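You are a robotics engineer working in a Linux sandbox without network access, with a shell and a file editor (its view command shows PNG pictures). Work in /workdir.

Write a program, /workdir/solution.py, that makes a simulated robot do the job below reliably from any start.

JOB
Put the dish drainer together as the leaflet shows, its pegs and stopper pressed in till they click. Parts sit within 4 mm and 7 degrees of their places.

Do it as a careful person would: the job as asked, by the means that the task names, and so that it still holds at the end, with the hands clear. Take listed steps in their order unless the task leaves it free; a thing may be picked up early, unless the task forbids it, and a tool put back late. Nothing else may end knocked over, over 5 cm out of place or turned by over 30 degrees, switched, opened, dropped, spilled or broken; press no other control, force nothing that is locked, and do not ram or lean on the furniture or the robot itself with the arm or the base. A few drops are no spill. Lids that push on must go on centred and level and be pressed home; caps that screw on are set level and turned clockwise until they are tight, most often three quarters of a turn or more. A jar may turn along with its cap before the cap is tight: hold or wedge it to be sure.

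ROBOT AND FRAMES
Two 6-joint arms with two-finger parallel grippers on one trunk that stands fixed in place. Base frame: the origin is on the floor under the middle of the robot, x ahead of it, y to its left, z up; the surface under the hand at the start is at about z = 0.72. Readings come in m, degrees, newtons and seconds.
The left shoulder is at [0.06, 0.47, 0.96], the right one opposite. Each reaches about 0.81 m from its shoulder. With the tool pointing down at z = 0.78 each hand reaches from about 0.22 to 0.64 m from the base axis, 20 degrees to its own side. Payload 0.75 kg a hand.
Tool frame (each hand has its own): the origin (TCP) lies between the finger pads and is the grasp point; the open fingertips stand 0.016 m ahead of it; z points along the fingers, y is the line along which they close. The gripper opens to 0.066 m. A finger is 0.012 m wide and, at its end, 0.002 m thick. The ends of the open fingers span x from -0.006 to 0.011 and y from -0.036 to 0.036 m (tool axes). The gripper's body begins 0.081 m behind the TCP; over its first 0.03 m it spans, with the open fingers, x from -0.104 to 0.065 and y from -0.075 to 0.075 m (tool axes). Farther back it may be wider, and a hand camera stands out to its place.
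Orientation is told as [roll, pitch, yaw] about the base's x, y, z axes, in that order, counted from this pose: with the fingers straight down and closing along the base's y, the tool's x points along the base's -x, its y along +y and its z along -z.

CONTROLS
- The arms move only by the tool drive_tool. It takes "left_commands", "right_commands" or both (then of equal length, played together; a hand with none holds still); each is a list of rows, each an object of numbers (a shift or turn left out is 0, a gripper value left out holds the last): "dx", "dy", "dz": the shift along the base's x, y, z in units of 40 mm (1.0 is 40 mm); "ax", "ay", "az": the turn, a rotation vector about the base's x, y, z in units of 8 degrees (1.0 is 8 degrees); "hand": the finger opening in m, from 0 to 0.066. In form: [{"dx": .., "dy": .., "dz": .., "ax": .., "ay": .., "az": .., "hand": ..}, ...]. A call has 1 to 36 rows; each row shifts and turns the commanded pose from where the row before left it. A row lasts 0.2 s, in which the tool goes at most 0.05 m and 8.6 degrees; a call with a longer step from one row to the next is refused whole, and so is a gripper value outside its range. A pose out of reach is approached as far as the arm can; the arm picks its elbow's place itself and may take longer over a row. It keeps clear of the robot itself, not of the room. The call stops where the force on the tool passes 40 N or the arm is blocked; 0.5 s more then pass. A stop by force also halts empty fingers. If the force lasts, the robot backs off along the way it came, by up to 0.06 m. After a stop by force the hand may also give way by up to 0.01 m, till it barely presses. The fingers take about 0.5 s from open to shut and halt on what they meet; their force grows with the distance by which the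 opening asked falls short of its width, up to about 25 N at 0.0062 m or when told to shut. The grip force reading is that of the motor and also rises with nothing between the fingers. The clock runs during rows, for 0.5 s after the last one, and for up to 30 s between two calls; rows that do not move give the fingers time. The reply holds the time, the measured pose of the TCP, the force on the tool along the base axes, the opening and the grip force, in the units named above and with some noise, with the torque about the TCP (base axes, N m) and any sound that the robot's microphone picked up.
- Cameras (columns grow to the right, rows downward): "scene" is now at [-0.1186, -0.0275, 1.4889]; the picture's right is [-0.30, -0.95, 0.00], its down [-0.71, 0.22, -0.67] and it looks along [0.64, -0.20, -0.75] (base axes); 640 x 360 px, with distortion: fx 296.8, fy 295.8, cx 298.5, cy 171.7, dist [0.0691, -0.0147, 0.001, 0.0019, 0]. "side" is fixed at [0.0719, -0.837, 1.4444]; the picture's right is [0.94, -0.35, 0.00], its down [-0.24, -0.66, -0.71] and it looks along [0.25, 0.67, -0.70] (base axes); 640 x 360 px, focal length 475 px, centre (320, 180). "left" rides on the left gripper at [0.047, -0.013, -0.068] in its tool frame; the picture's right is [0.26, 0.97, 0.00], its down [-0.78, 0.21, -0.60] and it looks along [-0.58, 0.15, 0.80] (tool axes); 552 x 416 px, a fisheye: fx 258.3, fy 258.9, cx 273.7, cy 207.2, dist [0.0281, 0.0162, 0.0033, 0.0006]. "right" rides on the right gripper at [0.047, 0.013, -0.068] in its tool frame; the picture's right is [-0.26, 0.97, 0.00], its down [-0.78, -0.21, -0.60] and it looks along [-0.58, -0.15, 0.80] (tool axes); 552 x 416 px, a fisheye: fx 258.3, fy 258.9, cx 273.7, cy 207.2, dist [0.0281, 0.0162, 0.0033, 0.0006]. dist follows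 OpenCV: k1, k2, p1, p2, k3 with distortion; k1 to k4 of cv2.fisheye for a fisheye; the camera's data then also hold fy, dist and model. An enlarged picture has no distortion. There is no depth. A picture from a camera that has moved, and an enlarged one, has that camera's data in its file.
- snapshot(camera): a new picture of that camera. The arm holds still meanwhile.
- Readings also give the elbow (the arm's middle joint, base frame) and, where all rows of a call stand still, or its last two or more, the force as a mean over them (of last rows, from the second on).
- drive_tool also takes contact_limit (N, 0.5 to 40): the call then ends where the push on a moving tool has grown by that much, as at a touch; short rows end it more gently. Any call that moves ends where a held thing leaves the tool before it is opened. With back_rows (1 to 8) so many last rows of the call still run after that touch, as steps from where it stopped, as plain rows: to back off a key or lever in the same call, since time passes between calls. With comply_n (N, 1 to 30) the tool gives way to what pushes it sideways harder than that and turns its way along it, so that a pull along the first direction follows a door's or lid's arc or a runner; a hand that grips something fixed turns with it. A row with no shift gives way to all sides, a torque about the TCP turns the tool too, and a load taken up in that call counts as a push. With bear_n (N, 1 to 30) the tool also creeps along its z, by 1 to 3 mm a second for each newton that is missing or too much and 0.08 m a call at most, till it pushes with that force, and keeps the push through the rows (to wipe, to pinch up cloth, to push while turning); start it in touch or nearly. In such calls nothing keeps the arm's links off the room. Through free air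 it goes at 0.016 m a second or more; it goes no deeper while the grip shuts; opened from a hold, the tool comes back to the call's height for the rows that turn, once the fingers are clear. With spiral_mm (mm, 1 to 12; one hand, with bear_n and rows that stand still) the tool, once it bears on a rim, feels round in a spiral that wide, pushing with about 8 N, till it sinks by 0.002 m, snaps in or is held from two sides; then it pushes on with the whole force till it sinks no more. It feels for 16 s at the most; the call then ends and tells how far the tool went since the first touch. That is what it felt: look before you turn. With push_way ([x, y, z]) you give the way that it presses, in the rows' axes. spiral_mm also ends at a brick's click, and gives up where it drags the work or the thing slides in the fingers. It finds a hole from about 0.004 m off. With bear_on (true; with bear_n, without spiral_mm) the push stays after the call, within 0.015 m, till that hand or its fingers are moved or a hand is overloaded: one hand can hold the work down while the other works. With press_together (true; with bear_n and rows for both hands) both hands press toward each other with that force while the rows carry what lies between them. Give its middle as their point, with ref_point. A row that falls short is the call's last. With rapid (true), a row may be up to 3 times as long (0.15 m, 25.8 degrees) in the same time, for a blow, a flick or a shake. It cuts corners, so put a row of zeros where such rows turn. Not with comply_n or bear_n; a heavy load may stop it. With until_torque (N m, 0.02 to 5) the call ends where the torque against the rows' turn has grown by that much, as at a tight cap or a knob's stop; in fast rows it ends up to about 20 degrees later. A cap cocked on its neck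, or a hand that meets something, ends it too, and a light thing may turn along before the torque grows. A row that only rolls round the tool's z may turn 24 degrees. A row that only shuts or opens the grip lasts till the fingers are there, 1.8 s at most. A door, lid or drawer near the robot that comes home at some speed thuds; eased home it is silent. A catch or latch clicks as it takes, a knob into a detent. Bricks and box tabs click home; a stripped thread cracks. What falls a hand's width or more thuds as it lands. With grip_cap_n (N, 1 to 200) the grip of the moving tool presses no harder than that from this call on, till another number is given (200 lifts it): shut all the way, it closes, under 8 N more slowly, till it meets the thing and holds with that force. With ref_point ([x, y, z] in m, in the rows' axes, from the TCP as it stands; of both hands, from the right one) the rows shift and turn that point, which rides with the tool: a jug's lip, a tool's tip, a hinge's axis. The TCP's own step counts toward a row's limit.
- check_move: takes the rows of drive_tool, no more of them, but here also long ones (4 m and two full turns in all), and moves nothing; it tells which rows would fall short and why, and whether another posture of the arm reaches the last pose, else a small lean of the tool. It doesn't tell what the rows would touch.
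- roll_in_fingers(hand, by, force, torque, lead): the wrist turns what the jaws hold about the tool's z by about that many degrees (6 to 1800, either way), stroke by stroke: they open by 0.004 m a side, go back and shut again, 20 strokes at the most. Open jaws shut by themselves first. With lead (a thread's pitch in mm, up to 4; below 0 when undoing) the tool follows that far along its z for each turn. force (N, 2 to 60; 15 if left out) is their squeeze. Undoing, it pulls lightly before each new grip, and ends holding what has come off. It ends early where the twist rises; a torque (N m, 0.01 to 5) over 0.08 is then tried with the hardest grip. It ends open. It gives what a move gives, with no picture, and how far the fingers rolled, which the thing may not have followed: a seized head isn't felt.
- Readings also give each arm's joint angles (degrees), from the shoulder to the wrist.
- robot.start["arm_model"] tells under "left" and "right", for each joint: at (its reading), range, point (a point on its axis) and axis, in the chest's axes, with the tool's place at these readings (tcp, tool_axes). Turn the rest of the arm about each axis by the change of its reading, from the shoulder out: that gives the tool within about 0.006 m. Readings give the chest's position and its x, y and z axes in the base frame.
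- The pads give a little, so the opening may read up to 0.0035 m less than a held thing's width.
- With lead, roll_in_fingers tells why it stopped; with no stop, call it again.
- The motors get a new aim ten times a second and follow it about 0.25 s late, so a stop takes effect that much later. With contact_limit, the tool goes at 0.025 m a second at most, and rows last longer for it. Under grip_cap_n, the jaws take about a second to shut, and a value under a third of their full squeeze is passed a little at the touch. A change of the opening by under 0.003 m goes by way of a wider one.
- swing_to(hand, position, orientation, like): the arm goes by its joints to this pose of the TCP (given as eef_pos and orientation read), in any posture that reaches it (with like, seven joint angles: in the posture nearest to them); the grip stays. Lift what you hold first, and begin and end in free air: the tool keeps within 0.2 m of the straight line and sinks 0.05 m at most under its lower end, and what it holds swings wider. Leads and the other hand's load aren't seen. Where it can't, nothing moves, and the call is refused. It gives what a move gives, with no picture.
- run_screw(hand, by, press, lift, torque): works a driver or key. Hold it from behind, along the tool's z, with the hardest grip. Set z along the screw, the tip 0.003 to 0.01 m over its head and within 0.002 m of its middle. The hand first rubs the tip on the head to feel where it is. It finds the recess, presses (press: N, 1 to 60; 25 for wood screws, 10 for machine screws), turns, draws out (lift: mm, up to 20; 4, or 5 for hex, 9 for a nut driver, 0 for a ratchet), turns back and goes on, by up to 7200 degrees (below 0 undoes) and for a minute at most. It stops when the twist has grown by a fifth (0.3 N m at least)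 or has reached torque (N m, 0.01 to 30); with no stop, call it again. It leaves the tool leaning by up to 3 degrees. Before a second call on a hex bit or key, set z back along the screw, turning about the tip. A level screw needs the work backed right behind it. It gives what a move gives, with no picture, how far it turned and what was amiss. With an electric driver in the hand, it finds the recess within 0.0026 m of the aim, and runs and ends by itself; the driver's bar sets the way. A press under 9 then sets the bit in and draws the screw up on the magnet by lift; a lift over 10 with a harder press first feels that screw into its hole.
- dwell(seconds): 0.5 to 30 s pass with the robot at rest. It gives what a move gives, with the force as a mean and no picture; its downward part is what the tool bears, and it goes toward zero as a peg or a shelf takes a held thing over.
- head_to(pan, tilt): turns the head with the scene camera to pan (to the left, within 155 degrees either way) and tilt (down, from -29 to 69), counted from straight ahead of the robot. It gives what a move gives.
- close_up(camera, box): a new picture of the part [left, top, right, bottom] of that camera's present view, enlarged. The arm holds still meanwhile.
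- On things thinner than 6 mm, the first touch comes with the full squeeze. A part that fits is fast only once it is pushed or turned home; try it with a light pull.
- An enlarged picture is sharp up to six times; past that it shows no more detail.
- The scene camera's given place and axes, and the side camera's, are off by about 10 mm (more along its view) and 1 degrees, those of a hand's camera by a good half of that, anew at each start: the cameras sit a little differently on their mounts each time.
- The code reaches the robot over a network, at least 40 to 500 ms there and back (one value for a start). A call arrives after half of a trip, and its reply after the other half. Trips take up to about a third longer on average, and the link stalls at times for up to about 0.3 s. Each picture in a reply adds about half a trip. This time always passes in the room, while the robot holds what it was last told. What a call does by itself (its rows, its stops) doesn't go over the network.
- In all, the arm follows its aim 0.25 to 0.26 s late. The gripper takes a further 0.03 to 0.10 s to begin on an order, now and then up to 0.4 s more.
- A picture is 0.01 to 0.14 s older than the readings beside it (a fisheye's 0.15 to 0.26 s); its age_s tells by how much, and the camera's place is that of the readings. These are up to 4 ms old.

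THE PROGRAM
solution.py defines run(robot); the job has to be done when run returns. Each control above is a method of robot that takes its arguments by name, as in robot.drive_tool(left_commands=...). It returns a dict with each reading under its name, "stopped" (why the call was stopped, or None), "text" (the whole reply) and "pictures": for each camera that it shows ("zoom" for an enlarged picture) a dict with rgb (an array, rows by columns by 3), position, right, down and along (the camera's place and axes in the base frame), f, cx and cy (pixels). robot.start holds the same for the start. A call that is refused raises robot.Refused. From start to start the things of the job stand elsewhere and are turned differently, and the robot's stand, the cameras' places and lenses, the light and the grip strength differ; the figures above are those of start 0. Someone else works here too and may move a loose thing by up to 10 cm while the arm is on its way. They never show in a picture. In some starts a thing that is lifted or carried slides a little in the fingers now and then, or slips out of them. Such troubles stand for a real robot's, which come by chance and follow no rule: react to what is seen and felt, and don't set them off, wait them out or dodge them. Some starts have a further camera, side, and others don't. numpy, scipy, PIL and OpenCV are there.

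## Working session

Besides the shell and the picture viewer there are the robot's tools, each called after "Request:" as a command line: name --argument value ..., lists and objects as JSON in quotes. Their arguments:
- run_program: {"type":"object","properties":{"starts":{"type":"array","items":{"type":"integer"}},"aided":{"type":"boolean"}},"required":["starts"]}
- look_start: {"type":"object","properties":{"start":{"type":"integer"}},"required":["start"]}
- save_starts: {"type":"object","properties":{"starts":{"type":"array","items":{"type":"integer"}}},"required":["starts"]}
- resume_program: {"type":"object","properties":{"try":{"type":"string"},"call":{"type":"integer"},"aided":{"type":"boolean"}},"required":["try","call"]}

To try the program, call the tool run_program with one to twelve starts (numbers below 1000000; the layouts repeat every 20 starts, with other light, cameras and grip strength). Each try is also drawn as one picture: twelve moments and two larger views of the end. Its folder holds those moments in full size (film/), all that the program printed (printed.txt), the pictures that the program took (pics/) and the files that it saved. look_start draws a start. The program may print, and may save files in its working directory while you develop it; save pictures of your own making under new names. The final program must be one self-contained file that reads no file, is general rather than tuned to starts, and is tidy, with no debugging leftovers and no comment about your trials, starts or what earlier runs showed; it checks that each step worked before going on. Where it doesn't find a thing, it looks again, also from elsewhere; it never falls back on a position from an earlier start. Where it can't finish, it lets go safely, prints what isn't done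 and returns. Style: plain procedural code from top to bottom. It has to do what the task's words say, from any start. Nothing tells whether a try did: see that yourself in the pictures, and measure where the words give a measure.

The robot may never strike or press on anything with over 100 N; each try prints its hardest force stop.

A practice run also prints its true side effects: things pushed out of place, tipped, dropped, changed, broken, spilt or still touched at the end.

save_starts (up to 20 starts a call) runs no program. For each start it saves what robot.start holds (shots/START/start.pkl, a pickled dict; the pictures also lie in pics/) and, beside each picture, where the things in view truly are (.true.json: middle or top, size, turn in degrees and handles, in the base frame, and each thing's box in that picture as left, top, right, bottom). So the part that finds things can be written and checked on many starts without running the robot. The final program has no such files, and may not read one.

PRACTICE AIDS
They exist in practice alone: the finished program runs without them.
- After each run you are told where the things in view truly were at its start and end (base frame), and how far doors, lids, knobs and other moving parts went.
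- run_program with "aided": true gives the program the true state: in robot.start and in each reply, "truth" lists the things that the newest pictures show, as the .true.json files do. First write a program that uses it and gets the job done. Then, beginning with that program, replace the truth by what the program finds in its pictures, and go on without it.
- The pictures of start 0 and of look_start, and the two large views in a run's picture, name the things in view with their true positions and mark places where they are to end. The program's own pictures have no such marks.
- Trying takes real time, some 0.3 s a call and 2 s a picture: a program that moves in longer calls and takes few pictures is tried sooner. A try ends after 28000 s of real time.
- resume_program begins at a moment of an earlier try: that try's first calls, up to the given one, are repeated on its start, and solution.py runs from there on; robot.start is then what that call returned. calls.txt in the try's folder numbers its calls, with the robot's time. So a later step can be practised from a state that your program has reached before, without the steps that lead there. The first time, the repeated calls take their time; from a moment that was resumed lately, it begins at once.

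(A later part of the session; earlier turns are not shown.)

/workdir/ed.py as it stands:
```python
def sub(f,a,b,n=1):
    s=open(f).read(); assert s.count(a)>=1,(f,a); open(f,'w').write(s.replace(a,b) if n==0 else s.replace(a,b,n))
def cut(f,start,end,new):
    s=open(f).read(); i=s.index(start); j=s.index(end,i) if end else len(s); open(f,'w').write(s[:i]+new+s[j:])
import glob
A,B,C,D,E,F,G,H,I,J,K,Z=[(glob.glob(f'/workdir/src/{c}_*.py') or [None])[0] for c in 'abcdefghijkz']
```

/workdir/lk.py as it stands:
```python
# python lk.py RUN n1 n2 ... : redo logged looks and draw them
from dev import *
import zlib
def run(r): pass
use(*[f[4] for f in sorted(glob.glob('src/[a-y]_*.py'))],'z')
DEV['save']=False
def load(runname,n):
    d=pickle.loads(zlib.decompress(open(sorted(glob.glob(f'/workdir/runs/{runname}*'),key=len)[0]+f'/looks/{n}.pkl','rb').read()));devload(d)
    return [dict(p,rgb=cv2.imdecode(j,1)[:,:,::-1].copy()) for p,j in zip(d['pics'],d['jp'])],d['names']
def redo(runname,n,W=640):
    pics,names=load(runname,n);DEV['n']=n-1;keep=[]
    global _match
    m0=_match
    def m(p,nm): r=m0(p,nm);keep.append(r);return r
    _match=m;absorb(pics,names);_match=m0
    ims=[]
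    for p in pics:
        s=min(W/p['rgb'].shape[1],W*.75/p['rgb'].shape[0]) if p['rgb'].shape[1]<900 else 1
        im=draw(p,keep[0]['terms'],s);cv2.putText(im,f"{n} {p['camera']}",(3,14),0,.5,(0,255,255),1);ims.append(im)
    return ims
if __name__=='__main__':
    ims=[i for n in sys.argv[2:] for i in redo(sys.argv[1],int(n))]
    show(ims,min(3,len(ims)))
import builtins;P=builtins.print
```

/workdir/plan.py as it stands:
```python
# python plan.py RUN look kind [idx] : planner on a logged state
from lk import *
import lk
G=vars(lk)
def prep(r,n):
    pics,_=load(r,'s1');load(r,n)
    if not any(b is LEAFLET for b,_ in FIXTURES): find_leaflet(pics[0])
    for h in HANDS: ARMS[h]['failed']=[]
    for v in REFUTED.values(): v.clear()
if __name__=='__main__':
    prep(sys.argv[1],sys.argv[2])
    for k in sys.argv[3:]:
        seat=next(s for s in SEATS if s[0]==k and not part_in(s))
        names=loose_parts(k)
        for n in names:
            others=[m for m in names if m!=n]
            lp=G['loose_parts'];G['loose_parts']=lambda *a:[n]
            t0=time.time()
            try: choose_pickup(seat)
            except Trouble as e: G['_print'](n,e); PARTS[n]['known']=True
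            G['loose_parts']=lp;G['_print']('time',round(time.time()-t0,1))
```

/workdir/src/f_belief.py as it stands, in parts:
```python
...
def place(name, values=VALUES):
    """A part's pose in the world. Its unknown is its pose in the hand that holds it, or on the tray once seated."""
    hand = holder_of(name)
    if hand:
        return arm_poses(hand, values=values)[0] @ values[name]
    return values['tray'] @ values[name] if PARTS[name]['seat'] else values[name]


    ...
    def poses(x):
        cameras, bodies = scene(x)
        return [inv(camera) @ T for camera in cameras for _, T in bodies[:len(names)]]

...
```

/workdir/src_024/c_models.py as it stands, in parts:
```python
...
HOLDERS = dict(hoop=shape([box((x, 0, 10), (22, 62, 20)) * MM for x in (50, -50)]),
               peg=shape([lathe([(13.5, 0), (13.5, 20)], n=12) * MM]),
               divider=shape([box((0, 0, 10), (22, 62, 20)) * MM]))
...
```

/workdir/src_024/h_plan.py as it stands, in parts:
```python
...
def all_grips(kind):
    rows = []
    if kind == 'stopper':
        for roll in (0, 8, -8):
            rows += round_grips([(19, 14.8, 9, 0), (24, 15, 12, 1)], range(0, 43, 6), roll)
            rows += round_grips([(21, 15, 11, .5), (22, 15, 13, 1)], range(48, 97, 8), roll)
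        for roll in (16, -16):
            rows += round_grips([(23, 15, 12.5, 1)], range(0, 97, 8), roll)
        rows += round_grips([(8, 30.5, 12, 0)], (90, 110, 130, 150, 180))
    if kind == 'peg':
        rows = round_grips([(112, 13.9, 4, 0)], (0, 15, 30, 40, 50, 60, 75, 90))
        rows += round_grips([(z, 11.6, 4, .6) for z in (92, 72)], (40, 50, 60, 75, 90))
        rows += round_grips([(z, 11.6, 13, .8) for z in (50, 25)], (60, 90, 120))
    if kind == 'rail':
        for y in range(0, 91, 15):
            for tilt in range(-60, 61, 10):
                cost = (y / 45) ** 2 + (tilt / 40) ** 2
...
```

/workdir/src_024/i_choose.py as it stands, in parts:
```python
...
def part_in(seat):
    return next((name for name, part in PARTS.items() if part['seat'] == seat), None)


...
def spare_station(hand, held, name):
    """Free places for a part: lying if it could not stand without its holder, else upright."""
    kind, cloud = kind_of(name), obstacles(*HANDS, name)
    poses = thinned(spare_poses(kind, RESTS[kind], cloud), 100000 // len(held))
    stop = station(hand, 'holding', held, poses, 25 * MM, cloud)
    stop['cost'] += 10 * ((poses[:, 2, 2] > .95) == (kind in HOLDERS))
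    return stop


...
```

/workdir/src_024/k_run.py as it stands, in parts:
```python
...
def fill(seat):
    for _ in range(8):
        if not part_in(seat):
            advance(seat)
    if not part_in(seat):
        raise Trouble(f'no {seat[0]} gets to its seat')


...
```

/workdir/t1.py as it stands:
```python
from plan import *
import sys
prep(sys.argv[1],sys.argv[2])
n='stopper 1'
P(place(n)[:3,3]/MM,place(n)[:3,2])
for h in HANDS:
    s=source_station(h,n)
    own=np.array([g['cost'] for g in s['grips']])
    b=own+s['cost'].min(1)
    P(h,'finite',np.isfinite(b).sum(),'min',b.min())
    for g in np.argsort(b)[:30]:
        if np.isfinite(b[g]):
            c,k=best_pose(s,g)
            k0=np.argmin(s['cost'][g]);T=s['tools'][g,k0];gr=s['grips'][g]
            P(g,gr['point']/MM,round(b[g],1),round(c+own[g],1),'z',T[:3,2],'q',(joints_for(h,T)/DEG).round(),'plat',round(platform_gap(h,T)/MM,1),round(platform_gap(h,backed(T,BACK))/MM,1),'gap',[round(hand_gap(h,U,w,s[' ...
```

```bash
cd /workdir && python t1.py 023_start247 17; python t1.py 023_start247 21 | head -14; python plan.py 023_start247 17 stopper;  python plan.py 023_start247 21 stopper
```

```text
[-227.43 -359.68    8.64] [-0.81  0.07 -0.59]
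left finite 0 min inf
right finite 36 min 4.000137219400288
238 [0. 0. 8.] 4.0 inf z [-0.4   0.1  -0.91] q [  2.  26. 134.   9.  45.  -3.] plat 18.0 18.0 gap [np.float64(-14.1), np.float64(-14.1), np.float64(3.7)]
236 [0. 0. 8.] 4.1 4.8 z [-0.13 -0.29 -0.95] q [ 22.  22. 142. -26.  33.  69.] plat 13.4 18.0 gap [np.float64(2.4), np.float64(4.1), np.float64(18.9)]
235 [0. 0. 8.] 4.1 inf z [ 0.11 -0.59 -0.8 ] q [ 43.  29. 143. -52.  43. -60.] plat -35.4 -24.5 gap [np.float64(-28.9), np.float64(-28.9), np.float64(-18.3)]
237 [0. 0. 8.] 4.1 inf z [-0.2  -0.45 -0.87] q [ 28.  27. 136. -26.  45. -96.] plat -4.7 18.0 gap [np.float64(-9.4), np.float64(-9.4), np.float64(5.7)]
239 [0. 0. 8.] 4.2 inf z [-0.55 -0.35 -0.75] q [  19.   36.  122.  -10.   64. -103.] plat 18.0 18.0 gap [np.float64(-17.9), np.float64(-17.9), np.float64(-10.0)]
234 [0. 0. 8.] 4.2 inf z [ 0.11 -0.59 -0.8 ] q [ 42.  29. 143. -52.  44. 119.] plat -3.0 -8.4 gap [np.float64(-3.1), np.float64(0.3), np.float64(-5.1)]
233 [0. 0. 8.] 5.0 inf z [ 0.41 -0.65 -0.64] q [ 58.  39. 147. -70.  51. -29.] plat -41.3 -36.9 gap [np.float64(-38.2), np.float64(-38.2), np.float64(-32.2)]
241 [0. 0. 8.] 5.4 inf z [-0.81  0.07 -0.59] q [   2.   45.  112.    6.   78. -136.] plat 18.0 18.0 gap [np.float64(-32.5), np.float64(-32.5), np.float64(-20.8)]
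240 [0. 0. 8.] 5.4 inf z [-0.81  0.07 -0.59] q [   2.   45.  112.    6.   78. -136.] plat 18.0 18.0 gap [np.float64(-32.5), np.float64(-32.5), np.float64(-20.8)]
45 [ 0.  0. 21.] 5.5 inf z [ 0.33 -0.64 -0.7 ] q [ 56.  37. 146. -66.  46. -34.] plat -36.0 -35.2 gap [np.float64(-32.4), np.float64(-32.4), np.float64(-29.1)]
59 [ 0.  0. 22.] 6.0 inf z [ 0.33 -0.64 -0.7 ] q [ 56.  37. 146. -65.  46. -34.] plat -36.9 -35.3 gap [np.float64(-33.4), np.float64(-33.4), np.float64(-30.1)]
232 [0. 0. 8.] 6.2 inf z [ 0.41 -0.65 -0.64] q [ 58.  38. 146. -69.  51. 151.] plat -39.0 -34.8 gap [np.float64(-36.2), np.float64(-36.2), np.float64(-32.2)]
44 [ 0.  0. 21.] 6.4 inf z [ 0.33 -0.64 -0.7 ] q [ 55.  37. 146. -66.  47. 146.] plat -33.3 -27.8 gap [np.float64(-30.4), np.float64(-30.4), np.float64(-27.1)]
165 [ 0.  0. 21.] 6.6 inf z [ 0.33 -0.63 -0.71] q [ 56.  37. 147. -67.  46. -24.] plat -37.6 -34.7 gap [np.float64(-33.3), np.float64(-33.3), np.float64(-27.6)]
58 [ 0.  0. 22.] 6.8 inf z [ 0.33 -0.64 -0.7 ] q [ 56.  37. 146. -65.  47. 145.] plat -34.2 -28.8 gap [np.float64(-31.4), np.float64(-31.4), np.float64(-28.1)]
105 [ 0.  0. 21.] 7.0 inf z [ 0.32 -0.65 -0.69] q [ 56.  38. 146. -65.  47. -42.] plat -34.3 -35.6 gap [np.float64(-31.3), np.float64(-31.3), np.float64(-30.6)]
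179 [ 0.  0. 22.] 7.1 inf z [ 0.33 -0.63 -0.71] q [ 56.  37. 147. -67.  46. -25.] plat -38.6 -34.4 gap [np.float64(-34.3), np.float64(-34.3), np.float64(-28.6)]
104 [ 0.  0. 21.] 7.4 inf z [ 0.32 -0.65 -0.69] q [ 55.  37. 145. -64.  48. 137.] plat -31.6 -28.9 gap [np.float64(-29.3), np.float64(-29.3), np.float64(-28.6)]
119 [ 0.  0. 22.] 7.5 inf z [ 0.32 -0.65 -0.69] q [ 56.  37. 146. -64.  47. -43.] plat -35.2 -35.6 gap [np.float64(-32.3), np.float64(-32.3), np.float64(-31.1)]
43 [ 0.  0. 21.] 7.5 inf z [ 0.54 -0.43 -0.73] q [  61.   39.  158. -100.   47.    4.] plat -45.3 -32.2 gap [np.float64(-41.3), np.float64(-41.3), np.float64(-26.6)]
118 [ 0.  0. 22.] 7.8 inf z [ 0.32 -0.65 -0.69] q [ 56.  37. 145. -64.  48. 136.] plat -32.5 -29.8 gap [np.float64(-30.3), np.float64(-30.3), np.float64(-29.5)]
57 [ 0.  0. 22.] 8.0 inf z [ 0.54 -0.43 -0.73] q [ 62.  39. 158. -99.  46.   4.] plat -46.3 -31.8 gap [np.float64(-41.7), np.float64(-41.7), np.float64(-24.6)]
164 [ 0.  0. 21.] 8.3 inf z [ 0.33 -0.63 -0.71] q [ 55.  37. 147. -67.  46. 155.] plat -34.9 -27.6 gap [np.float64(-31.3), np.float64(-31.3), np.float64(-25.6)]
178 [ 0.  0. 22.] 8.7 inf z [ 0.33 -0.63 -0.71] q [ 56.  36. 147. -66.  46. 154.] plat -35.8 -27.8 gap [np.float64(-32.3), np.float64(-32.3), np.float64(-26.6)]
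163 [ 0.  0. 21.] 8.7 inf z [ 0.53 -0.44 -0.72] q [  61.   39.  157. -100.   46.   11.] plat -45.9 -36.6 gap [np.float64(-41.3), np.float64(-41.3), np.float64(-26.7)]
103 [ 0.  0. 21.] 8.8 inf z [ 0.54 -0.43 -0.73] q [  61.   39.  158. -101.   47.   -4.] plat -44.7 -32.1 gap [np.float64(-41.5), np.float64(-41.5), np.float64(-25.4)]
177 [ 0.  0. 22.] 9.2 inf z [ 0.53 -0.44 -0.72] q [ 62.  39. 157. -99.  46.  11.] plat -46.1 -35.1 gap [np.float64(-41.7), np.float64(-41.7), np.float64(-24.7)]
117 [ 0.  0. 22.] 9.3 inf z [ 0.54 -0.43 -0.73] q [  62.   39.  158. -100.   46.   -4.] plat -45.6 -30.0 gap [np.float64(-41.5), np.float64(-41.5), np.float64(-24.5)]
231 [ 0.  0. 23.] 11.2 inf z [ 0.34 -0.62 -0.71] q [ 57.  37. 148. -68.  45. -15.] plat -41.1 -33.8 gap [np.float64(-36.0), np.float64(-36.0), np.float64(-28.2)]
205 [ 0.  0. 23.] 11.6 inf z [ 0.32 -0.66 -0.68] q [ 57.  38. 145. -63.  48. -51.] plat -36.0 -36.9 gap [np.float64(-33.7), np.float64(-33.7), np.float64(-31.8)]
[-228.95 -357.51   14.47] [-0.86  0.13 -0.48]
left finite 0 min inf
right finite 54 min 4.000217051091108
238 [0. 0. 8.] 4.0 inf z [-0.5   0.16 -0.85] q [ -0.  29. 130.  12.  54.  -4.] plat 18.0 18.0 gap [np.float64(-19.6), np.float64(-19.6), np.float64(-6.3)]
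236 [0. 0. 8.] 4.0 4.1 z [-0.25 -0.23 -0.94] q [ 18.  22. 139. -14.  41.  55.] plat 18.0 18.0 gap [np.float64(1.1), np.float64(1.1), np.float64(24.5)]
235 [0. 0. 8.] 4.1 inf z [-0.01 -0.55 -0.83] q [ 38.  26. 141. -40.  45. -77.] plat -25.7 -11.3 gap [np.float64(-22.6), np.float64(-22.6), np.float64(-5.9)]
237 [0. 0. 8.] 4.1 5.0 z [-0.41 -0.54 -0.74] q [ 28.  35. 125. -18.  63. -94.] plat 18.0 18.0 gap [np.float64(-19.8), np.float64(-19.8), np.float64(-3.9)]
234 [0. 0. 8.] 4.2 4.7 z [-0.01 -0.55 -0.83] q [ 37.  26. 141. -40.  45. 103.] plat 3.4 3.6 gap [np.float64(3.8), np.float64(7.3), np.float64(8.0)]
239 [0. 0. 8.] 4.2 inf z [-0.6  -0.2  -0.78] q [  13.   34.  123.   -3.   64. -125.] plat 18.0 18.0 gap [np.float64(-19.5), np.float64(-19.5), np.float64(-10.9)]
233 [0. 0. 8.] 4.3 inf z [ 0.3  -0.63 -0.71] q [ 53.  32. 146. -62.  48. -43.] plat -34.5 -35.7 gap [np.float64(-25.7), np.float64(-25.7), np.float64(-29.0)]
232 [0. 0. 8.] 4.7 inf z [ 0.3  -0.63 -0.71] q [ 52.  32. 146. -62.  49. 136.] plat -17.9 -21.7 gap [np.float64(-14.8), np.float64(-14.8), np.float64(-14.4)]
45 [ 0.  0. 21.] 4.8 inf z [ 0.21 -0.62 -0.76] q [ 51.  31. 146. -56.  45. -49.] plat -34.7 -35.6 gap [np.float64(-28.2), np.float64(-28.2), np.float64(-29.0)]
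43 [ 0.  0. 21.] 5.0 inf z [ 0.33 -0.64 -0.69] q [ 57.  35. 147. -63.  47. -37.] plat -35.9 -36.7 gap [np.float64(-32.3), np.float64(-32.3), np.float64(-28.4)]
41 [ 0.  0. 21.] 5.1 inf z [ 0.45 -0.65 -0.62] q [ 64.  40. 147. -67.  51. -26.] plat -47.9 -37.8 gap [np.float64(-38.1), np.float64(-38.1), np.float64(-34.6)]
[0 0s] PICK right stopper 1 cost 39.8 [0. 0. 8.] z [-0.08 -0.1  -0.99] at [-227.43 -359.68    8.64] axis [-0.81  0.07 -0.59]
time 39.5
[0 0s] PICK right stopper 1 cost 39.1 [0. 0. 8.] z [-0.2  -0.04 -0.98] at [-228.95 -357.51   14.47] axis [-0.86  0.13 -0.48]
time 33.2
```

```bash
cd /workdir && python - <<'E'
from ed import *
sub(H,"(90, 110, 130, 150, 180))","range(80, 181, 10))")
sub(I,'''    """Free places for a part: lying if it could not stand without its holder, else upright."""''','''    """Free places for a part, best well away from where it is: lying if it cannot stand without its holder, else upright."""''')
sub(I,'''    stop['cost'] += 10 * ((poses[:, 2, 2] > .95) == (kind in HOLDERS))
''','''    stop['cost'] += 10 * ((poses[:, 2, 2] > .95) == (kind in HOLDERS))
    stop['cost'] += 3 * (np.linalg.norm((poses - place(name))[:, :2, 3], axis=1) < .15)
''')
sub(K,'''    for _ in range(8):
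        if not part_in(seat):''','''    for _ in range(12):
        if not part_in(seat):''')
E
(timeout 560 python dry.py 7 4 16 > /tmp/d1.txt 2>&1 &  timeout 560 python dry.py 10 5 6 17 18 > /tmp/d2.txt 2>&1; wait); cat /tmp/d1.txt /tmp/d2.txt; grep -v "^\[.*\] \(L[0-9]\|peck\|PECK\|push\|held\|fingers\|slant\)" /tmp/dry7.txt | head -20
```

```text
7 True 233 calls 261 pics 791 s; cpu 88 {'HANDOVER': 1, 'PUTDOWN': 1} 
4 True 227 calls 256 pics 789 s; cpu 48 {'HANDOVER': 2} 
16 True 221 calls 248 pics 762 s; cpu 26 {'HANDOVER': 1} 
10 True 239 calls 273 pics 831 s; cpu 135 {'HANDOVER': 1, 'PUTDOWN': 2} 
5 True 226 calls 255 pics 767 s; cpu 81 {'HANDOVER': 2} 
6 True 231 calls 255 pics 797 s; cpu 32 {'HANDOVER': 2} 
17 True 213 calls 241 pics 719 s; cpu 20 {} 
18 True 232 calls 256 pics 812 s; cpu 40 {'HANDOVER': 2} 
[0 0s] ===== ('stopper', 0)
[0 0s] PICK right stopper 1 cost 39.6 [0. 0. 8.] z [-0.18 -0.19 -0.97] at [-226.94 -360.29    7.54] axis [-0.91  0.17 -0.39]
[5 16s] ===== ('stopper', 0)
[5 16s] HANDOVER right 35.0 [ 0.  0. 19.]
[12 44s] ===== ('stopper', 0)
[12 44s] PUTDOWN left [-156.62  280.6     1.  ] [0. 0. 1.]
[17 63s] ===== ('stopper', 0)
[17 63s] PICK right stopper 1 cost 7.2 [ 0.  0. 24.] z [ 0.33  0.58 -0.74] at [-156.67  280.65   -0.23] axis [-0. -0.  1.]
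[23 86s] ===== ('stopper', 0)
[23 86s] INSERT right stopper 1 z [ 0.67  0.   -0.74] q [ 51.  32. 121. -94.  32. 137.]
[28 112s] drive_tool HEARD snap STOPPED None
[29 114s] drive_tool HEARD snap STOPPED None
[31 119s] SEATED stopper 1 [0. 0. 0.] tilt [0. 0.] tray [0. 0.] 0.0
[31 119s] ===== ('rail', 0)
[31 119s] PICK right rail 1 cost 0.6 [ 0.    0.   13.21] z [-0.02  0.17 -0.99] at [-165.91  134.9     0.62] axis [0.01 0.01 1.  ]
[36 137s] ===== ('rail', 0)
[36 137s] INSERT right rail 1 z [ 0.    0.17 -0.98] q [ 48.  49.  72.   8.  52. -47.]
[45 163s] SEATED rail 1 [-0. -0.  0. -0. -0.  0.] tilt [-0. -0.] tray [0. 0.] 0.0
[45 163s] ===== ('rail', 1)
[45 163s] PICK right rail 2 cost 4.2 [ 0.   30.   13.93] z [ 0.01 -0.29 -0.96] at [-217.71 -159.28    0.12] axis [-0.24 -0.01  0.97]
```

```bash
cd /workdir && cat src/g_find.py
```

```text
# ---------------------------------------------------------------- finding the parts

KIT = dict(peg=3, divider=1, cup=1, hoop=6, rail=2, stopper=1)
ROUND = 'stopper', 'peg'
TEAL_PARTS = 'stopper', 'peg', 'cup'
REFUTED = {kind: [] for kind in KIT}
COARSENESS = dict(cup=8, rail=8, divider=4, peg=4, hoop=4, stopper=2)

# The tilts (about its x and y, in degrees) at which each kind of part can rest; the first is upright.
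RESTS = dict(cup=[(0, 0), (90, 0), (0, 90), (180, 0)], rail=[(0, 0), (0, 90)], divider=[(0, 0), (0, 90)],
             peg=[(0, 0), (90, 0)], hoop=[(0, 0), (90, 0)], stopper=[(0, 0), (47, 0), (113, 0)])
# And those at which it may lean on something else.
LEANS = dict(cup=[], rail=[(0, 45)], divider=[(0, 25), (0, 45), (0, 65)], peg=[(25, 0), (50, 0), (72, 0)],
             hoop=[(22, 0), (45, 0), (68, 0)], stopper=[(80, 0)])


def kind_of(name):
    return PARTS[name]['kind']


def corners(name, margin=0.0):
    """The corners of a box round a part."""
    body = SHAPES[kind_of(name)]
    return apply(place(name), box(body['middle'], np.ptp(body['points'], axis=0) + 2 * margin))


def part_spread(kind, T, shift, turn, point=None):
    """Doubt about a part's pose T, which turns about a point of the part.

    A round part's spin doesn't matter, and the tray stays flat on the board."""
    shifts = np.broadcast_to(shift, 3) * [1, 1, kind != 'tray']
    turns = np.broadcast_to(turn, 3) * ([0, 0, .3] if kind == 'tray' else [1, 1, kind not in ROUND])
    return np.kron(np.eye(2), T[:3, :3]) @ pose_spread(shifts, turns, SHAPES[kind]['middle'] if point is None else point)


def doubt_part(name, shift, turn):
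    """A part may have moved; if it is held, it turns about the finger pads."""
    pads = apply(inv(VALUES[name]), EZ * 8 * MM) if holder_of(name) else None
    doubt(name, part_spread(kind_of(name), VALUES[name], shift, turn, pads))


def resting_poses(kind, tilt, step):
    """A part at rest over the origin, turned by steps that move its ends about so far."""
    body, R = SHAPES[kind], rot(np.multiply([*tilt, 0], DEG))
    points, middle = body['points'] @ R.T, R @ body['middle']
    span = 2 * np.pi if any(tilt) else 0 if kind in ROUND else np.pi
    n = int(span * np.linalg.norm((points - middle)[:, :2], axis=1).max() / step) + 1
    return [turned(EZ * span * k / n) @ pose(-np.r_[middle[:2], points[:, 2].min()], R) for k in range(n)]


def with_holder(kind, T, body=None):
    """A part's body, and the holder without which it could not stand up."""
    return [(body or SHAPES[kind], T)] + ([(HOLDERS[kind], T)] if kind in HOLDERS and T[2, 2] > .95 else [])


def shows_teal(pic, camera, spot):
    uv = project(pic, apply(inv(camera), box(spot + [0, 0, .06], (.14, .14, .12))))
    (left, top), (right, bottom) = (np.clip(v, 0, 1e4).astype(int) for v in (uv.min(0), uv.max(0)))
    return (hues(smoothed(pic)[top:bottom:2, left:right:2])[1] > .12).sum() > 10


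def likely_poses(pic, kind, body, poses, spots, shrink):
    """The best shifts of these poses in a square round each spot, by their match of edges, best first."""
    camera, found = world()[0][pic['camera']], []
    n = 160 // shrink + 1
    steps = np.stack(np.meshgrid(*[np.linspace(-.07, .07, n)] * 2), -1).reshape(-1, 2)
    motions = view_motions(lambda x: ([camera], [(None, pose([*x, 0]))]), 2, [0])
    for spot in spots:
        if kind in TEAL_PARTS and not shows_teal(pic, camera, spot):
            continue
        for T in poses:
            terms = edge_terms([pic], [camera], with_holder(kind, shifted(T, spot), body), motions, 50)
            if terms and len(terms[0]['uv']) >= 25:
                score = (map_scores(terms[0], steps, shrink) / len(terms[0]['uv'])).reshape(n, n)
                score -= .7 * cv2.blur(score, (n // 3, n // 3))
                peaks = np.flatnonzero(score == cv2.dilate(score, np.ones((5, 5))))
                found += [(score.flat[k], T, spot + [*steps[k], 0]) for k in peaks[np.argsort(-score.flat[peaks])[:4]]]
    return (shifted(T, d) for _, T, d in sorted(found, key=lambda row: -row[0]))


def lowered(kind, T, eye):
    """The pose moved along the line of sight till the part rests on the table, the board or the tray."""
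    ray = apply(T, SHAPES[kind]['middle']) - eye
    for height in np.arange(TABLE, FLOOR + MM, MM):
        U = shifted(T, ray * height / ray[2])
        if ground_gap(apply(U, SHAPES[kind]['cloud'])) > -.7 * MM:
            break
    return U


def over_tray(points):
    return (abs(apply(inv(VALUES['tray']), points)[:, :2]) < [.11, .16]).all(1).any()


def inner_points(kind):
    return thinned(SHAPES[kind]['cloud'], 150) * .8 + SHAPES[kind]['middle'] * .2


def overlaps(kind, T, bodies):
    cloud = apply(T, inner_points(kind))
    return any((clearance(body, apply(inv(U), cloud)) < 0).mean() > .15 for body, U in bodies if body is not BOARD)


def count_near(kind, T, poses):
    """How many of these poses look nearly the same as T."""
    body = SHAPES[kind]
    points = box(body['middle'], (0, 0, .06) if kind in ROUND else .06)
    both = apply(T, points), apply(T @ turned(EZ * np.pi), points)
    return sum(min(np.linalg.norm(p - apply(U, points), axis=1).max() for p in both) < 12 * MM for U in poses)


def hues_at(pic, uv):
    return hues(cv2.remap(smoothed(pic), uv[None].astype(np.float32), None, cv2.INTER_LINEAR)[0])


def colour_share(pic, camera, kind, T, others):
    """The share of a part's visible surface that has the colour of its kind."""
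    points = apply(T, surface([box((0, 0, 116 * MM), 7 * MM)], 2 * MM) if kind == 'peg' else inner_points(kind))
    points = points[in_picture(pic, project(pic, apply(inv(camera), points)))]
    for other, U in others:
        points = points[~blocked(other, apply(inv(U), camera[:3, 3]), apply(inv(U), points), .98, 0)]
    if len(points) < 15:
        return 0
    total, teal, yellow = hues_at(pic, project(pic, apply(inv(camera), points)))
    yellow, even = yellow - STATE['white'], abs(total / np.median(total) - 1) < .15
    return np.mean(dict(hoop=1, divider=even & (teal < .08) & (yellow < .22), rail=yellow > .07).get(kind, teal > .08))


def contrast_share(camera, kind, T, term):
    """How well what shows in and round an outline tells this kind of part from others."""
    marked = is_mark(term['rows'])
    inside, outside = (hues_at(term['pic'], term['uv'] + d * term['normal']) for d in (2, -3))
    if kind == 'hoop':
        level = abs(term['rows'][:, 3:6] @ T[2, :3]) < .6
        apart = inside[0] < .9 * outside[0] if over_tray(T[None, :3, 3]) else inside[2] < outside[2] - .025
        facing = abs(unit(T[:3, 3] - camera[:3, 3]) @ T[:3, 1])
        return apart[level].sum() / max(level.sum(), 1) * min(1, facing / .3)
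    if kind == 'divider' and T[2, 2] > .95:
        feet = [apply(inv(camera) @ T, np.linspace([x, -20, 8], [x, 20, 8], 9) * MM) for x in (-10, 10)]
        darkest = np.min([hues_at(term['pic'], project(term['pic'], foot))[0] for foot in feet], 0)
        return term['good'].mean() * (1 + (darkest < .7 * np.median(inside[0])).mean()) / 2
    if kind == 'rail':
        return term['good'][marked].mean() if marked.sum() > 12 else .5
    fitting = (outside[1][term['kind'] == TEAL] < .08 if kind in ('cup', 'stopper') else term['good'][term['kind'] != TEAL])
    return (fitting.sum() / max(len(fitting), 1)) ** (.5 if kind == 'peg' and T[2, 2] < .95 else 1)


def tried_pose(pic, kind, T):
    """How well a part fits the picture near this pose, and its fitted pose; no merit at all where it can't be."""
    cameras, bodies = world()
    camera, own, others = cameras[pic['camera']], with_holder(kind, T), list(bodies.values())
    below = apply(T, SHAPES[kind]['middle']) * [1, 1, 0] + [0, 0, 2 * TABLE]
    if (len(own) > 1 and (over_tray(apply(T, own[1][0]['points'])) or T[2, 3] < TABLE / 2)
            or clearance(GROUND, below[None])[0] > 0 or colour_share(pic, camera, kind, T, own[1:] + others) < .45
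            or overlaps(kind, T, others) or len(visible_samples(pic, camera, own + others, 0, 100)) < 35):
        return 0, T
    root = part_spread(kind, T, 4, (1, 1, 4) if len(own) > 1 else 7)
    root[2] *= .1 if len(own) > 1 else .5
    result = fit([pic], lambda x: ([camera], with_holder(kind, nudged(T, x), DETAILED.get(kind)) + others), root, [0])
    if not result['terms']:
        return 0, T
    T = nudged(T, result['x'])
    if overlaps(kind, T, others) or count_near(kind, T, [U for body, U in others if body is SHAPES[kind]]):
        return 0, T
    colours = colour_share(pic, camera, kind, T, with_holder(kind, T)[1:] + others)
    edges = result['share'][0] * min(1, result['good'][0] / 40)
    return np.sqrt(edges * colours * contrast_share(camera, kind, T, result['terms'][0])) + .01, T


def missing(*kinds):
    return [name for name, part in PARTS.items() if part['kind'] in kinds and not part['known']]


def loose_parts(*kinds):
    return [name for name, part in PARTS.items()
            if part['kind'] in kinds and part['known'] and not part['seat'] and not holder_of(name)]


def forget(name):
    PARTS[name].update(known=False, seat=None)
    STATE['surveyed'] = False


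def refute(name):
    """Forgets a part that has turned out not to be as it was believed."""
    REFUTED[kind_of(name)].append(place(name))
    forget(name)


def note_part(name, T, pic):
    """From one side only, a loose part's distance is less sure than its direction."""
    kind = kind_of(name)
    upright = len(with_holder(kind, T)) > 1
    ray = np.r_[unit(T[:3, 3] - world()[0][pic['camera']][:3, 3]), 0, 0, 0] * (3 if upright else 7) * MM
    shift = 2 if pic['camera'] == 'scene' else 5
    believe(name, T, np.c_[part_spread(kind, T, shift, 1.2 if upright else 3.5), ray])
    PARTS[name].update(known=True, seat=None)
    if upright and not count_near(kind, T, [U for body, U in FIXTURES if body is HOLDERS[kind]]):
        FIXTURES.append((HOLDERS[kind], pose(T[:3, 3] * [1, 1, 0], turn_between(T[:3, 2], EZ) @ T[:3, :3])))


def note_if_likely(pic, kind, T, least):
    """Notes a part near this pose if it ranks high enough.

    A pose ranks lower where a closer look has refuted it, and far from where the part was last seen."""
    merit, T = tried_pose(pic, kind, T)
    away = min((np.linalg.norm((VALUES[name] - T)[:2, 3]) for name in missing(kind) if name in VALUES), default=0)
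    rank = merit - .12 * count_near(kind, T, REFUTED[kind]) - .25 * max(0, away - .12)
    if merit > max(.48, .63 - .05 * STATE['searches']) and rank > least:
        note_part(missing(kind)[0], T, pic)
    return rank, T


def search_for(pic, kind, tilts, spots):
    """Looks round these spots for missing parts of one kind. Notes clear matches, and gives the others."""
    shrink, eye, doubtful, tried = COARSENESS[kind], world()[0][pic['camera']][:3, 3], [], []
    for body, tilt in product(SOUGHT[kind], tilts):
        enough = len(doubtful) + 12 + 2 * len(missing(kind))
        poses = resting_poses(kind, tilt, 1.5 * shrink * MM) if missing(kind) else []
        for T in islice(likely_poses(pic, kind, body, poses, spots, shrink), 400):
            if not missing(kind) or len(doubtful) >= enough:
                break
            T = lowered(kind, T, eye)
            if not any(np.linalg.norm(difference(T, U) * [1, 1, 1, .05, .05, .05]) < 8 * MM for U in tried):
                rank, U = note_if_likely(pic, kind, T, .95 if kind == 'stopper' else .86)
                if rank > 0:
                    tried += [T, U]
                    doubtful.append((rank, kind, U))
    return doubtful


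def find_parts(pic, spots, fallen):
    """Tall parts first, as they may hide low ones. Doubtful matches are tried again once the clear ones are known."""
    def tilts(kind):
        return RESTS[kind] + LEANS[kind] * bool(STATE['searches']) if fallen or kind == 'stopper' else RESTS[kind][:1]

    for kinds in ('peg', 'divider', 'cup', 'hoop'), ('rail',), ('stopper',):
        doubtful = [row for kind in kinds for row in search_for(pic, kind, tilts(kind), spots)]
        for least in (.8, .72, .45):
            for rank, kind, T in sorted(doubtful, key=lambda row: -row[0]):
                if missing(kind) and rank > .4:
                    note_if_likely(pic, kind, T, least)


def table_spots():
    """The middles of squares that cover what the arms can reach of the table."""
    spots = apply(VALUES['robot'], [[x, y, 0] for x in np.arange(.2, .8, .14) for y in np.arange(-.56, .6, .14)])
    return spots * [1, 1, 0]


def survey_picture():
    """A sharp picture of the whole table, put together from enlarged ones of the head camera."""
    view = STATE['robot'].start['pictures']['scene']
    places = [(int(view['cx']) - 262 + 125 * i, int(view['cy']) - 118 + 78 * j) for j in range(3) for i in range(4)]
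    tiles = [STATE['robot'].close_up(camera='scene', box=[left, top, left + 149, top + 84]) for left, top in places]
    return dict(mosaic([tile['pictures']['zoom'] for tile in tiles]), camera='scene')


def find_leaflet(pic):
    """The leaflet leans behind the board, where the hands must keep clear of it."""
    camera, root = world()[0]['scene'], pose_spread((6, 15, 1), (.3, .3, 2.5))
    poses = [pose([.155, y, TABLE], rot(EY * 28 * DEG)) for y in np.linspace(-.15, .15, 11)]
    results = [(fit([pic], lambda x: ([camera], [(LEAFLET, nudged(T, x))]), root, [0]), T) for T in poses]
    result, T = max(results, key=lambda row: row[0]['good'][0])
    FIXTURES.append((LEAFLET, nudged(T, result['x'])))


def find_tray(pic):
    """Looks for the tray. The first time, this lays the world's frame where it stands."""
    if not STATE['framed']:
        STATE['head'] = camera_pose(pic)
        VALUES['robot'] = pose([0, 0, -.72 + TABLE])
    spots = table_spots()
    spots = spots[(abs(apply(inv(VALUES['robot']), spots)[:, :2] - [.5, 0]) < .2).all(1)]
    poses = likely_poses(pic, 'tray', None, [turned(EZ * a * DEG) for a in range(-28, 29, 4)], spots, 8)
    camera = world()[0]['scene']
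    root = part_spread('tray', np.eye(4), 8, 7) if STATE['framed'] else pose_spread(8, 2)
    results = [(fit([pic], lambda x: ([camera], [(SHAPES['tray'], nudged(T, x))]), root, [0]), T)
               for T in islice(poses, 6)]
    result, T = max(results, key=lambda row: row[0]['share'][0])
    T = nudged(T, result['x'])
    T = pose(T[:3, 3], turn_between(T[:3, 2], EZ) @ T[:3, :3])
    if STATE['framed']:
        believe('tray', T, part_spread('tray', T, 3, 4))
    else:
        believe('robot', inv(T) @ VALUES['robot'], pose_spread((10, 10, 2), (.15, .15, 1.5)))
        floor = project(pic, apply(inv(world()[0]['scene']), box((-.028, 0, FLOOR), (.04, .2, 0))))
        STATE['white'] = np.median(hues_at(pic, floor)[2])
    PARTS['tray']['known'] = True
    if absorb([pic], ['tray'])['tray'] != 'seen':
        PARTS['tray']['known'] = False
        raise Trouble('the tray is not to be seen')
    STATE['framed'] = True
```

```bash
cd /workdir && cat src/e_arm.py src/f_belief.py
```

```text
# ---------------------------------------------------------------- the arms

HANDS = 'left', 'right'
OTHER = dict(left='right', right='left')
SIDE = dict(left=1, right=-1)
UPPER_ARM, KINK, FOREARM_LENGTH, HAND_LENGTH = np.hypot(.0595, .3), np.arctan2(.0595, .3), .3, .1998
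LOWEST = np.array([-120, -70, 25, -140, 12, -168]) * DEG
HIGHEST = np.array([120, 68.5, 162, 140, 118, 168]) * DEG
STIFFNESS = np.array([43, 265, 227, 10, 37, 10.])
DOWN = np.diag([-1., 1, -1])
WIDE = 66 * MM
ROW_UNITS, ROW_GRAIN = np.repeat([40 * MM, 8 * DEG], 3), np.repeat([.1 * MM, .01 * DEG], 3)

STATE = {}
ARMS = {hand: {} for hand in HANDS}


def about(axis, a):
    """Rotation matrices about the x (0), y (1) or z (2) axis."""
    R = np.zeros((*np.shape(a), 3, 3))
    i, j = (axis + 1) % 3, (axis + 2) % 3
    R[..., axis, axis] = 1
    R[..., i, i] = R[..., j, j] = np.cos(a)
    R[..., j, i] = np.sin(a)
    R[..., i, j] = -np.sin(a)
    return R


def shoulder(hand):
    return np.array([.06, .47 * SIDE[hand], .96])


def chain(hand, q):
    """In the robot's frame: the tool's pose, the forearm's pose, and a point and the axis of each joint."""
    waist = about(2, q[0])
    upper = waist @ about(1, q[1])
    fore = upper @ about(1, q[2]) @ about(2, q[3])
    tool = fore @ about(1, q[4]) @ about(2, q[5])
    root = shoulder(hand)
    elbow = root + upper @ [.0595, 0, .3]
    wrist = elbow + fore[:, 2] * FOREARM_LENGTH
    return (pose(wrist + tool[:, 2] * HAND_LENGTH, tool), pose(elbow, fore),
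            np.array([root, root, elbow, wrist, wrist, wrist]),
            np.array([EZ, waist[:, 1], waist[:, 1], fore[:, 2], fore[:, 1], tool[:, 2]]))


def jacobian(hand, q):
    T, _, points, axes = chain(hand, q)
    return np.vstack([np.cross(axes, T[:3, 3] - points).T, axes.T])


def solve_joints(hand, T):
    """Joint angles for poses in the robot's frame; out of reach, the elbow comes out straight."""
    w = T[..., :3, 3] - T[..., :3, 2] * HAND_LENGTH - shoulder(hand)
    c = ((w ** 2).sum(-1) - UPPER_ARM ** 2 - FOREARM_LENGTH ** 2) / (2 * UPPER_ARM * FOREARM_LENGTH)
    bend = np.arccos(np.clip(c, -1, 1))
    waist = np.arctan2(w[..., 1], w[..., 0])
    upper = (np.arctan2(np.hypot(w[..., 0], w[..., 1]), w[..., 2])
             - np.arctan2(FOREARM_LENGTH * np.sin(bend), UPPER_ARM + FOREARM_LENGTH * np.cos(bend)))
    M = about(1, -upper - bend) @ about(2, -waist) @ T[..., :3, :3]
    return np.stack([waist, upper - KINK, bend + KINK, np.arctan2(M[..., 1, 2], M[..., 0, 2]),
                     np.arccos(np.clip(M[..., 2, 2], -1, 1)), np.arctan2(M[..., 2, 1], -M[..., 2, 0])], -1)


def loads(hand, q):
    """The torque of the arm's own weight at each joint."""
    T, _, points, axes = chain(hand, q)
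    masses = (points[2], 1.0, 2), (points[3], 1.0, 3), (T[:3, 3], .3, 6)
    torque = np.zeros(6)
    for point, mass, n in masses:
        lever = point - points[:n]
        torque[:n] += 9.81 * mass * (axes[:n, 1] * lever[:, 0] - axes[:n, 0] * lever[:, 1])
    return torque


def lead(hand, q, way):
    """How far each joint's aim must lie from q, for it to rest there (way 0) or to move up to it (1, -1)."""
    load = loads(hand, q)
    friction = np.array([.13, .53, .31, .14, .21, .18]) + np.array([0, .075, 0, .28, 0, 0]) * abs(load)
    return (friction * way - np.array([0, .173, .098, .75, .47, 0]) * load) * DEG


def read_pose(reply, hand):
    roll, pitch, yaw = np.radians(reply[hand + '_orientation'])
    return pose(reply[hand + '_eef_pos'], about(2, yaw) @ about(1, pitch) @ about(0, roll) @ DOWN)


def take_readings(reply):
    """Notes each arm's joint angles, made finer by the reading of its pose, its opening, and any click."""
    for hand in HANDS:
        q = np.radians(np.delete(reply[hand + '_joint angles'], 2))
        q[[0, 3, 5]] *= -SIDE[hand]
        weight = np.r_[[1 / (.1 * MM)] * 3, [1 / (.1 * DEG)] * 3]
        A = np.vstack([jacobian(hand, q) * weight[:, None], np.eye(6) / (.05 * DEG)])
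        miss = difference(read_pose(reply, hand), chain(hand, q)[0])
        q += np.linalg.lstsq(A, np.r_[miss * weight, np.zeros(6)], rcond=None)[0]
        ARMS[hand].update(q=q, opening=reply[hand + '_gripper_width'])
    STATE['snapped'] = STATE.get('snapped') or 'snap' in str(reply.get('heard'))
    return reply


def swing(hand, q):
    """Goes through free air by the robot's own means, after which the commanded pose is known."""
    aim = chain(hand, q + lead(hand, q, 0))[0]
    R = aim[:3, :3] @ DOWN
    angles = np.degrees([np.arctan2(R[2, 1], R[2, 2]), -np.arcsin(R[2, 0]), np.arctan2(R[1, 0], R[0, 0])])
    like = np.degrees(np.insert(q * np.where([1, 0, 0, 1, 0, 1], -SIDE[hand], 1), 2, 0))
    take_readings(STATE['robot'].swing_to(hand=hand, position=aim[:3, 3].tolist(), orientation=angles.tolist(),
                                          like=like.tolist()))
    ARMS[hand]['aim'] = aim


def send(hand, aims, opening=None):
    """Commands these joint angles, a row each. The fingers narrow at the start, or widen at the end.

    The rows are rounded as the robot would round them, so that the commanded pose stays known."""
    arm, rows, poses = ARMS[hand], [], [ARMS[hand]['aim']]
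    for q in aims:
        aim = chain(hand, q)[0]
        step = difference(aim, poses[-1])
        for to_go in range(int(max(np.linalg.norm(step[:3]) / .048, np.linalg.norm(step[3:]) / (8.3 * DEG))) + 1, 0, -1):
            step = np.round(difference(aim, poses[-1]) / to_go / ROW_GRAIN) * ROW_GRAIN
            rows.append(dict(zip(('dx', 'dy', 'dz', 'ax', 'ay', 'az'), (step / ROW_UNITS).tolist())))
            poses.append(nudged(poses[-1], step))
    if opening is not None:
        rows[0 if opening < arm['opening'] else max(0, len(rows) - 5)]['hand'] = float(opening)
    for i in range(0, len(rows), 36):
        reply = take_readings(STATE['robot'].drive_tool(**{hand + '_commands': rows[i:i + 36]}))
        arm['aim'] = poses[min(i + 36, len(rows))]
        if reply['stopped']:
            arm['aim'] = chain(hand, arm['q'] + lead(hand, arm['q'], 0))[0]
            raise Trouble(f"the {hand} arm was stopped: {reply['stopped']}")


def follow(hand, path, opening=None):
    """Drives the joints along a path, making up for sag and friction, and leaves them at ease."""
    steps = np.diff(np.vstack([ARMS[hand]['q'], path]), axis=0)
    ways = np.sign(steps) * (abs(steps).sum(0) > .05 * DEG)
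    aims = [q + lead(hand, q, way) for q, way in zip(path, ways)]
    send(hand, aims + aims[-1:] * 3 + [path[-1] + lead(hand, path[-1], 0)], opening)


def relax(hand):
    """Takes the strain out of an arm, where it stands."""
    send(hand, [ARMS[hand]['q'] + lead(hand, ARMS[hand]['q'], 0)] * 2)


def joint_line(hand, a, b, pace=1.0):
    """Rows of joint angles from a to b that start and end gently."""
    tools = [chain(hand, a + (b - a) * t)[0] for t in np.linspace(0, 1, 7)]
    steps = np.array([difference(u, v) for u, v in zip(tools, tools[1:])])
    rows = max(np.linalg.norm(steps[:, :3], axis=1).max() * 6 / .03,
               np.linalg.norm(steps[:, 3:], axis=1).max() * 6 / (6.5 * DEG), abs(b - a).max() / (7 * DEG))
    speed = np.ones(int(rows / pace) + 3)
    speed[[0, -1]], speed[[1, -2]] = .25, .65
    return a + (b - a) * (np.cumsum(speed) / speed.sum())[:, None]


# ---------------------------------------------------------------- what the program believes
# The poses of the robot, its cameras and the parts, and the errors of the arms' readings, are
# the unknowns of one Kalman filter that every picture corrects.

VALUES, SLOTS, PARTS, FIXTURES = {}, {}, {}, []
DRIFT = np.array([.25, .25, .3, .5, .5, .5]) * DEG


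def pose_spread(shift, turn, lever=(0, 0, 0)):
    """The root of a pose's covariance, where it turns about a point at lever from its origin."""
    root = spread(np.broadcast_to(shift, 3) * MM, np.broadcast_to(turn, 3) * DEG)
    root[:3] += np.cross(lever, root[3:].T).T
    return root


def doubt(name, root):
    STATE['cov'][SLOTS[name], SLOTS[name]] += root @ root.T


def believe(name, value, root):
    """Sets an unknown afresh."""
    if name not in SLOTS:
        cov = STATE.get('cov', np.zeros((0, 0)))
        SLOTS[name] = slice(len(cov), len(cov) + len(root))
        STATE['cov'] = np.pad(cov, (0, len(root)))
    VALUES[name] = value
    STATE['cov'][SLOTS[name]] = STATE['cov'][:, SLOTS[name]] = 0
    doubt(name, root)


def corrected(x):
    values = dict(VALUES)
    for name, slot in SLOTS.items():
        if x[slot].any():
            values[name] = nudged(values[name], x[slot]) if values[name].ndim == 2 else values[name] + x[slot]
    return values


def doubt_hand(hand):
    """Sets the beliefs about an arm and its camera to what is known of them at the start."""
    errors = np.array([1.2, 1, 1.2, 3, 2.5, 2.5, 0, .08, .15, 1.5, 1.5, 0]) * DEG
    believe(hand + ' camera', ARMS[hand]['mount'], pose_spread(5.5, .6))
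    believe(hand + ' tool', np.eye(4), pose_spread(3, 1.2))
    believe(hand + ' joints', np.zeros(12), spread(errors))
    believe(hand + ' drift', np.zeros(6), spread(DRIFT))


def start_beliefs(start):
    take_readings(start)
    believe('robot', np.eye(4), pose_spread(0, 0))
    believe('tray', np.eye(4), pose_spread(0, 0))
    believe('scene camera', np.eye(4), pose_spread(12, 1.2))
    for hand in HANDS:
        mount = inv(chain(hand, ARMS[hand]['q'])[0]) @ camera_pose(start['pictures'][hand])
        ARMS[hand].update(mount=mount, looked=ARMS[hand]['q'], holds=None, grip=None,
                          unsure=False, failed=[], calibrated=False)
        doubt_hand(hand)


def joint_errors(hand, q, values):
    joints = values[hand + ' joints']
    return joints[:6] + joints[6:] * loads(hand, q) + values[hand + ' drift']


def arm_poses(hand, q=None, values=VALUES):
    """Where the tool and the forearm truly are when the joints read q."""
    q = ARMS[hand]['q'] if q is None else q
    tool, forearm = chain(hand, q + joint_errors(hand, q, values))[:2]
    return values['robot'] @ tool @ values[hand + ' tool'], values['robot'] @ forearm


def tool_pose(hand, q=None):
    return arm_poses(hand, q)[0]


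def joints_for(hand, T):
    """The readings at which the tool truly is at T; of many poses at once, less exactly."""
    true = solve_joints(hand, inv(VALUES['robot']) @ T @ inv(VALUES[hand + ' tool']))
    if true.ndim > 1:
        return true - joint_errors(hand, ARMS[hand]['q'], VALUES)
    return true - joint_errors(hand, true - joint_errors(hand, true, VALUES), VALUES)


def holder_of(name):
    return next((hand for hand in HANDS if ARMS[hand]['holds'] == name), None)


def place(name, values=VALUES):
    """A part's pose in the world. Its unknown is its pose in the hand that holds it, or on the tray once seated."""
    hand = holder_of(name)
    if hand:
        return arm_poses(hand, values=values)[0] @ values[name]
    return values['tray'] @ values[name] if PARTS[name]['seat'] else values[name]


def ground_gap(points, far=.03):
    """How far the nearest of these points is from the table, the board and the tray's floor."""
    return min(clearance(GROUND, points, far).min(), clearance(TRAY_FLOOR, apply(inv(VALUES['tray']), points), far).min())


def hand_bodies(hand, tool, opening):
    bodies = {f'{hand} finger {side}': (FINGERS[side], tool @ pose(EY * side * opening / 2)) for side in (1, -1)}
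    return {**bodies, hand + ' palm': (PALMS[hand], tool)}


def world(values=VALUES):
    """The pose of each camera, and the shape and pose of each body."""
    cameras = dict(scene=values['robot'] @ STATE['head'] @ values['scene camera'])
    bodies = dict(board=(BOARD, np.eye(4)), platform=(PLATFORM, values['robot']))
    bodies.update({f'fixture {i}': fixture for i, fixture in enumerate(FIXTURES)})
    bodies.update({name: (SHAPES[part['kind']], place(name, values)) for name, part in PARTS.items() if part['known']})
    for hand in HANDS:
        tool, forearm = arm_poses(hand, values=values)
        cameras[hand] = tool @ values[hand + ' camera']
        bodies.update(hand_bodies(hand, tool, ARMS[hand]['opening']))
        bodies[hand + ' forearm'] = FOREARM, forearm
    return cameras, bodies


def let_time_pass():
    """The readings' errors change as the joints move, and no picture is quite exact."""
    for hand in HANDS:
        arm, slot = ARMS[hand], SLOTS[hand + ' drift']
        moved = abs(arm['q'] - arm['looked'])
        kept = np.exp(-(moved + .25 * moved.max()) / (20 * DEG))
        VALUES[hand + ' drift'] = VALUES[hand + ' drift'] * kept
        STATE['cov'][slot] *= kept[:, None]
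        STATE['cov'][:, slot] *= kept
        doubt(hand + ' drift', spread(np.hypot(DRIFT * np.sqrt(1 - kept ** 2), .01 * DEG)))
        doubt(hand + ' camera', pose_spread(.03, .02))
        arm['looked'] = arm['q']
    doubt('scene camera', pose_spread(.03, .003))


def take_picture(camera, points=None):
    """A picture of a camera, enlarged round the given points of the world."""
    full = STATE['robot'].start['pictures'][camera]
    size = np.array(full['rgb'].shape[1::-1])
    low, high = np.zeros(2), size
    if points is not None:
        uv = np.clip(project(full, apply(inv(world()[0][camera]), points)), 0, size)
        half = np.clip(np.ptp(uv, axis=0) / 2 + 5, size / 12, size / 2)
        middle = np.clip((uv.min(0) + uv.max(0)) / 2, half, size - half)
        low, high = middle - half, middle + half
    if camera != 'scene' and ((high - low) / size).max() > .7:
        pic = STATE['robot'].snapshot(camera=camera)['pictures'][camera]
    else:
        frame = [int(v) for v in (*low, *high)]
        pic = STATE['robot'].close_up(camera=camera, box=frame)['pictures']['zoom']
    if camera != 'scene':
        ARMS[camera]['q'] = solve_joints(camera, camera_pose(pic) @ inv(ARMS[camera]['mount']))
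    return dict(pic, camera=camera)


def setting(pics, names):
    """The scene as a function of the unknowns, and the root of that share of their covariance which shows in it."""
    def scene(x):
        cameras, bodies = world(corrected(x))
        return ([cameras[pic['camera']] for pic in pics],
                [bodies[name] for name in names] + [body for name, body in bodies.items() if name not in names])

    def poses(x):
        cameras, bodies = scene(x)
        return [inv(camera) @ T for camera in cameras for _, T in bodies[:len(names)]]

    cov = STATE['cov']
    now = poses(np.zeros(len(cov)))
    H = np.zeros((6 * len(now), len(cov)))
    hands = {pic['camera'] for pic in pics} | {holder_of(name) for name in names}
    for name, slot in SLOTS.items():
        if name in ('robot', 'tray', *names) or name.split()[0] in hands:
            for i in range(slot.start, slot.stop):
                moved = poses(1e-5 * (np.arange(len(cov)) == i))
                H[:, i] = np.concatenate([difference(a, b) for a, b in zip(moved, now)]) / 1e-5
    H *= np.tile([1, 1, 1, .1, .1, .1], len(now))[:, None]
    variances, axes = np.linalg.eigh(H @ cov @ H.T)
    keep = variances > (.02 * MM) ** 2
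    return scene, cov @ H.T @ axes[:, keep] / np.sqrt(variances[keep])


def allowance(names):
    """The tray is white on white, and fewer of its edges show as the parts cast shadows on it."""
    return np.array([.2 if name == 'tray' and any(part['seat'] for part in PARTS.values()) else 0 for name in names])


def match(pics, names):
    """Fits the named bodies to the pictures: close by, by a search and, unless that goes well, one after the other."""
    scene, root = setting(pics, names)
    wanted = list(range(len(names)))

    def one_by_one():
        x, narrowed = np.zeros(len(root)), root
        for k in wanted:
            for i, pic in enumerate(pics):
                def single(dx):
                    cameras, bodies = scene(x + dx)
                    return cameras[i:i + 1], bodies
                step = fit([pic], single, narrowed, [k])
                if step['share'][0] > .5 and step['good'][0] > 25:
                    x, narrowed = x + step['x'], step['root']
        return x

    def goes_well(result):
        return all(t['good'].mean() > .62 - allowance(names)[t['thing']] * 1.6 or len(t['good']) < 40
                   for t in result['terms']) and result['odd'] < 4 and (result['share'] + allowance(names)).min() > .55

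    best = max((fit(pics, scene, root, wanted, rough) for rough in (False, True)), key=worth)
    if not goes_well(best) and len(pics) * len(names) > 1:
        best = max(best, fit(pics, scene, root, wanted, False, one_by_one()), key=worth)
    return dict(slid_along(pics, scene, root, wanted, best), before=root)


def accept(result):
    VALUES.update(corrected(result['x']))
    cov = STATE['cov'] - result['before'] @ result['before'].T + result['root'] @ result['root'].T
    STATE['cov'] = (cov + cov.T) / 2


def absorb(pics, names):
    """Corrects the beliefs by the pictures, unless a body in plain view isn't where it should be.

    Gives for each name whether the body was 'seen', 'hidden' or 'amiss'."""
    let_time_pass()
    verdict = dict.fromkeys(names, 'hidden')
    while names:
        result = match(pics, names)
        merit = (result['share'] + allowance(names)) * np.minimum(1, result['good'] / 20)
        worst = merit.argmin()
        if merit[worst] >= .5:
            accept(result)
            return {**verdict, **dict.fromkeys(names, 'seen')}
        if result['seen'][worst] > (120 if names[worst] == 'tray' else 45):
            return {**verdict, names[worst]: 'amiss'}
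        names = [name for name in names if name != names[worst]]
    return verdict
```

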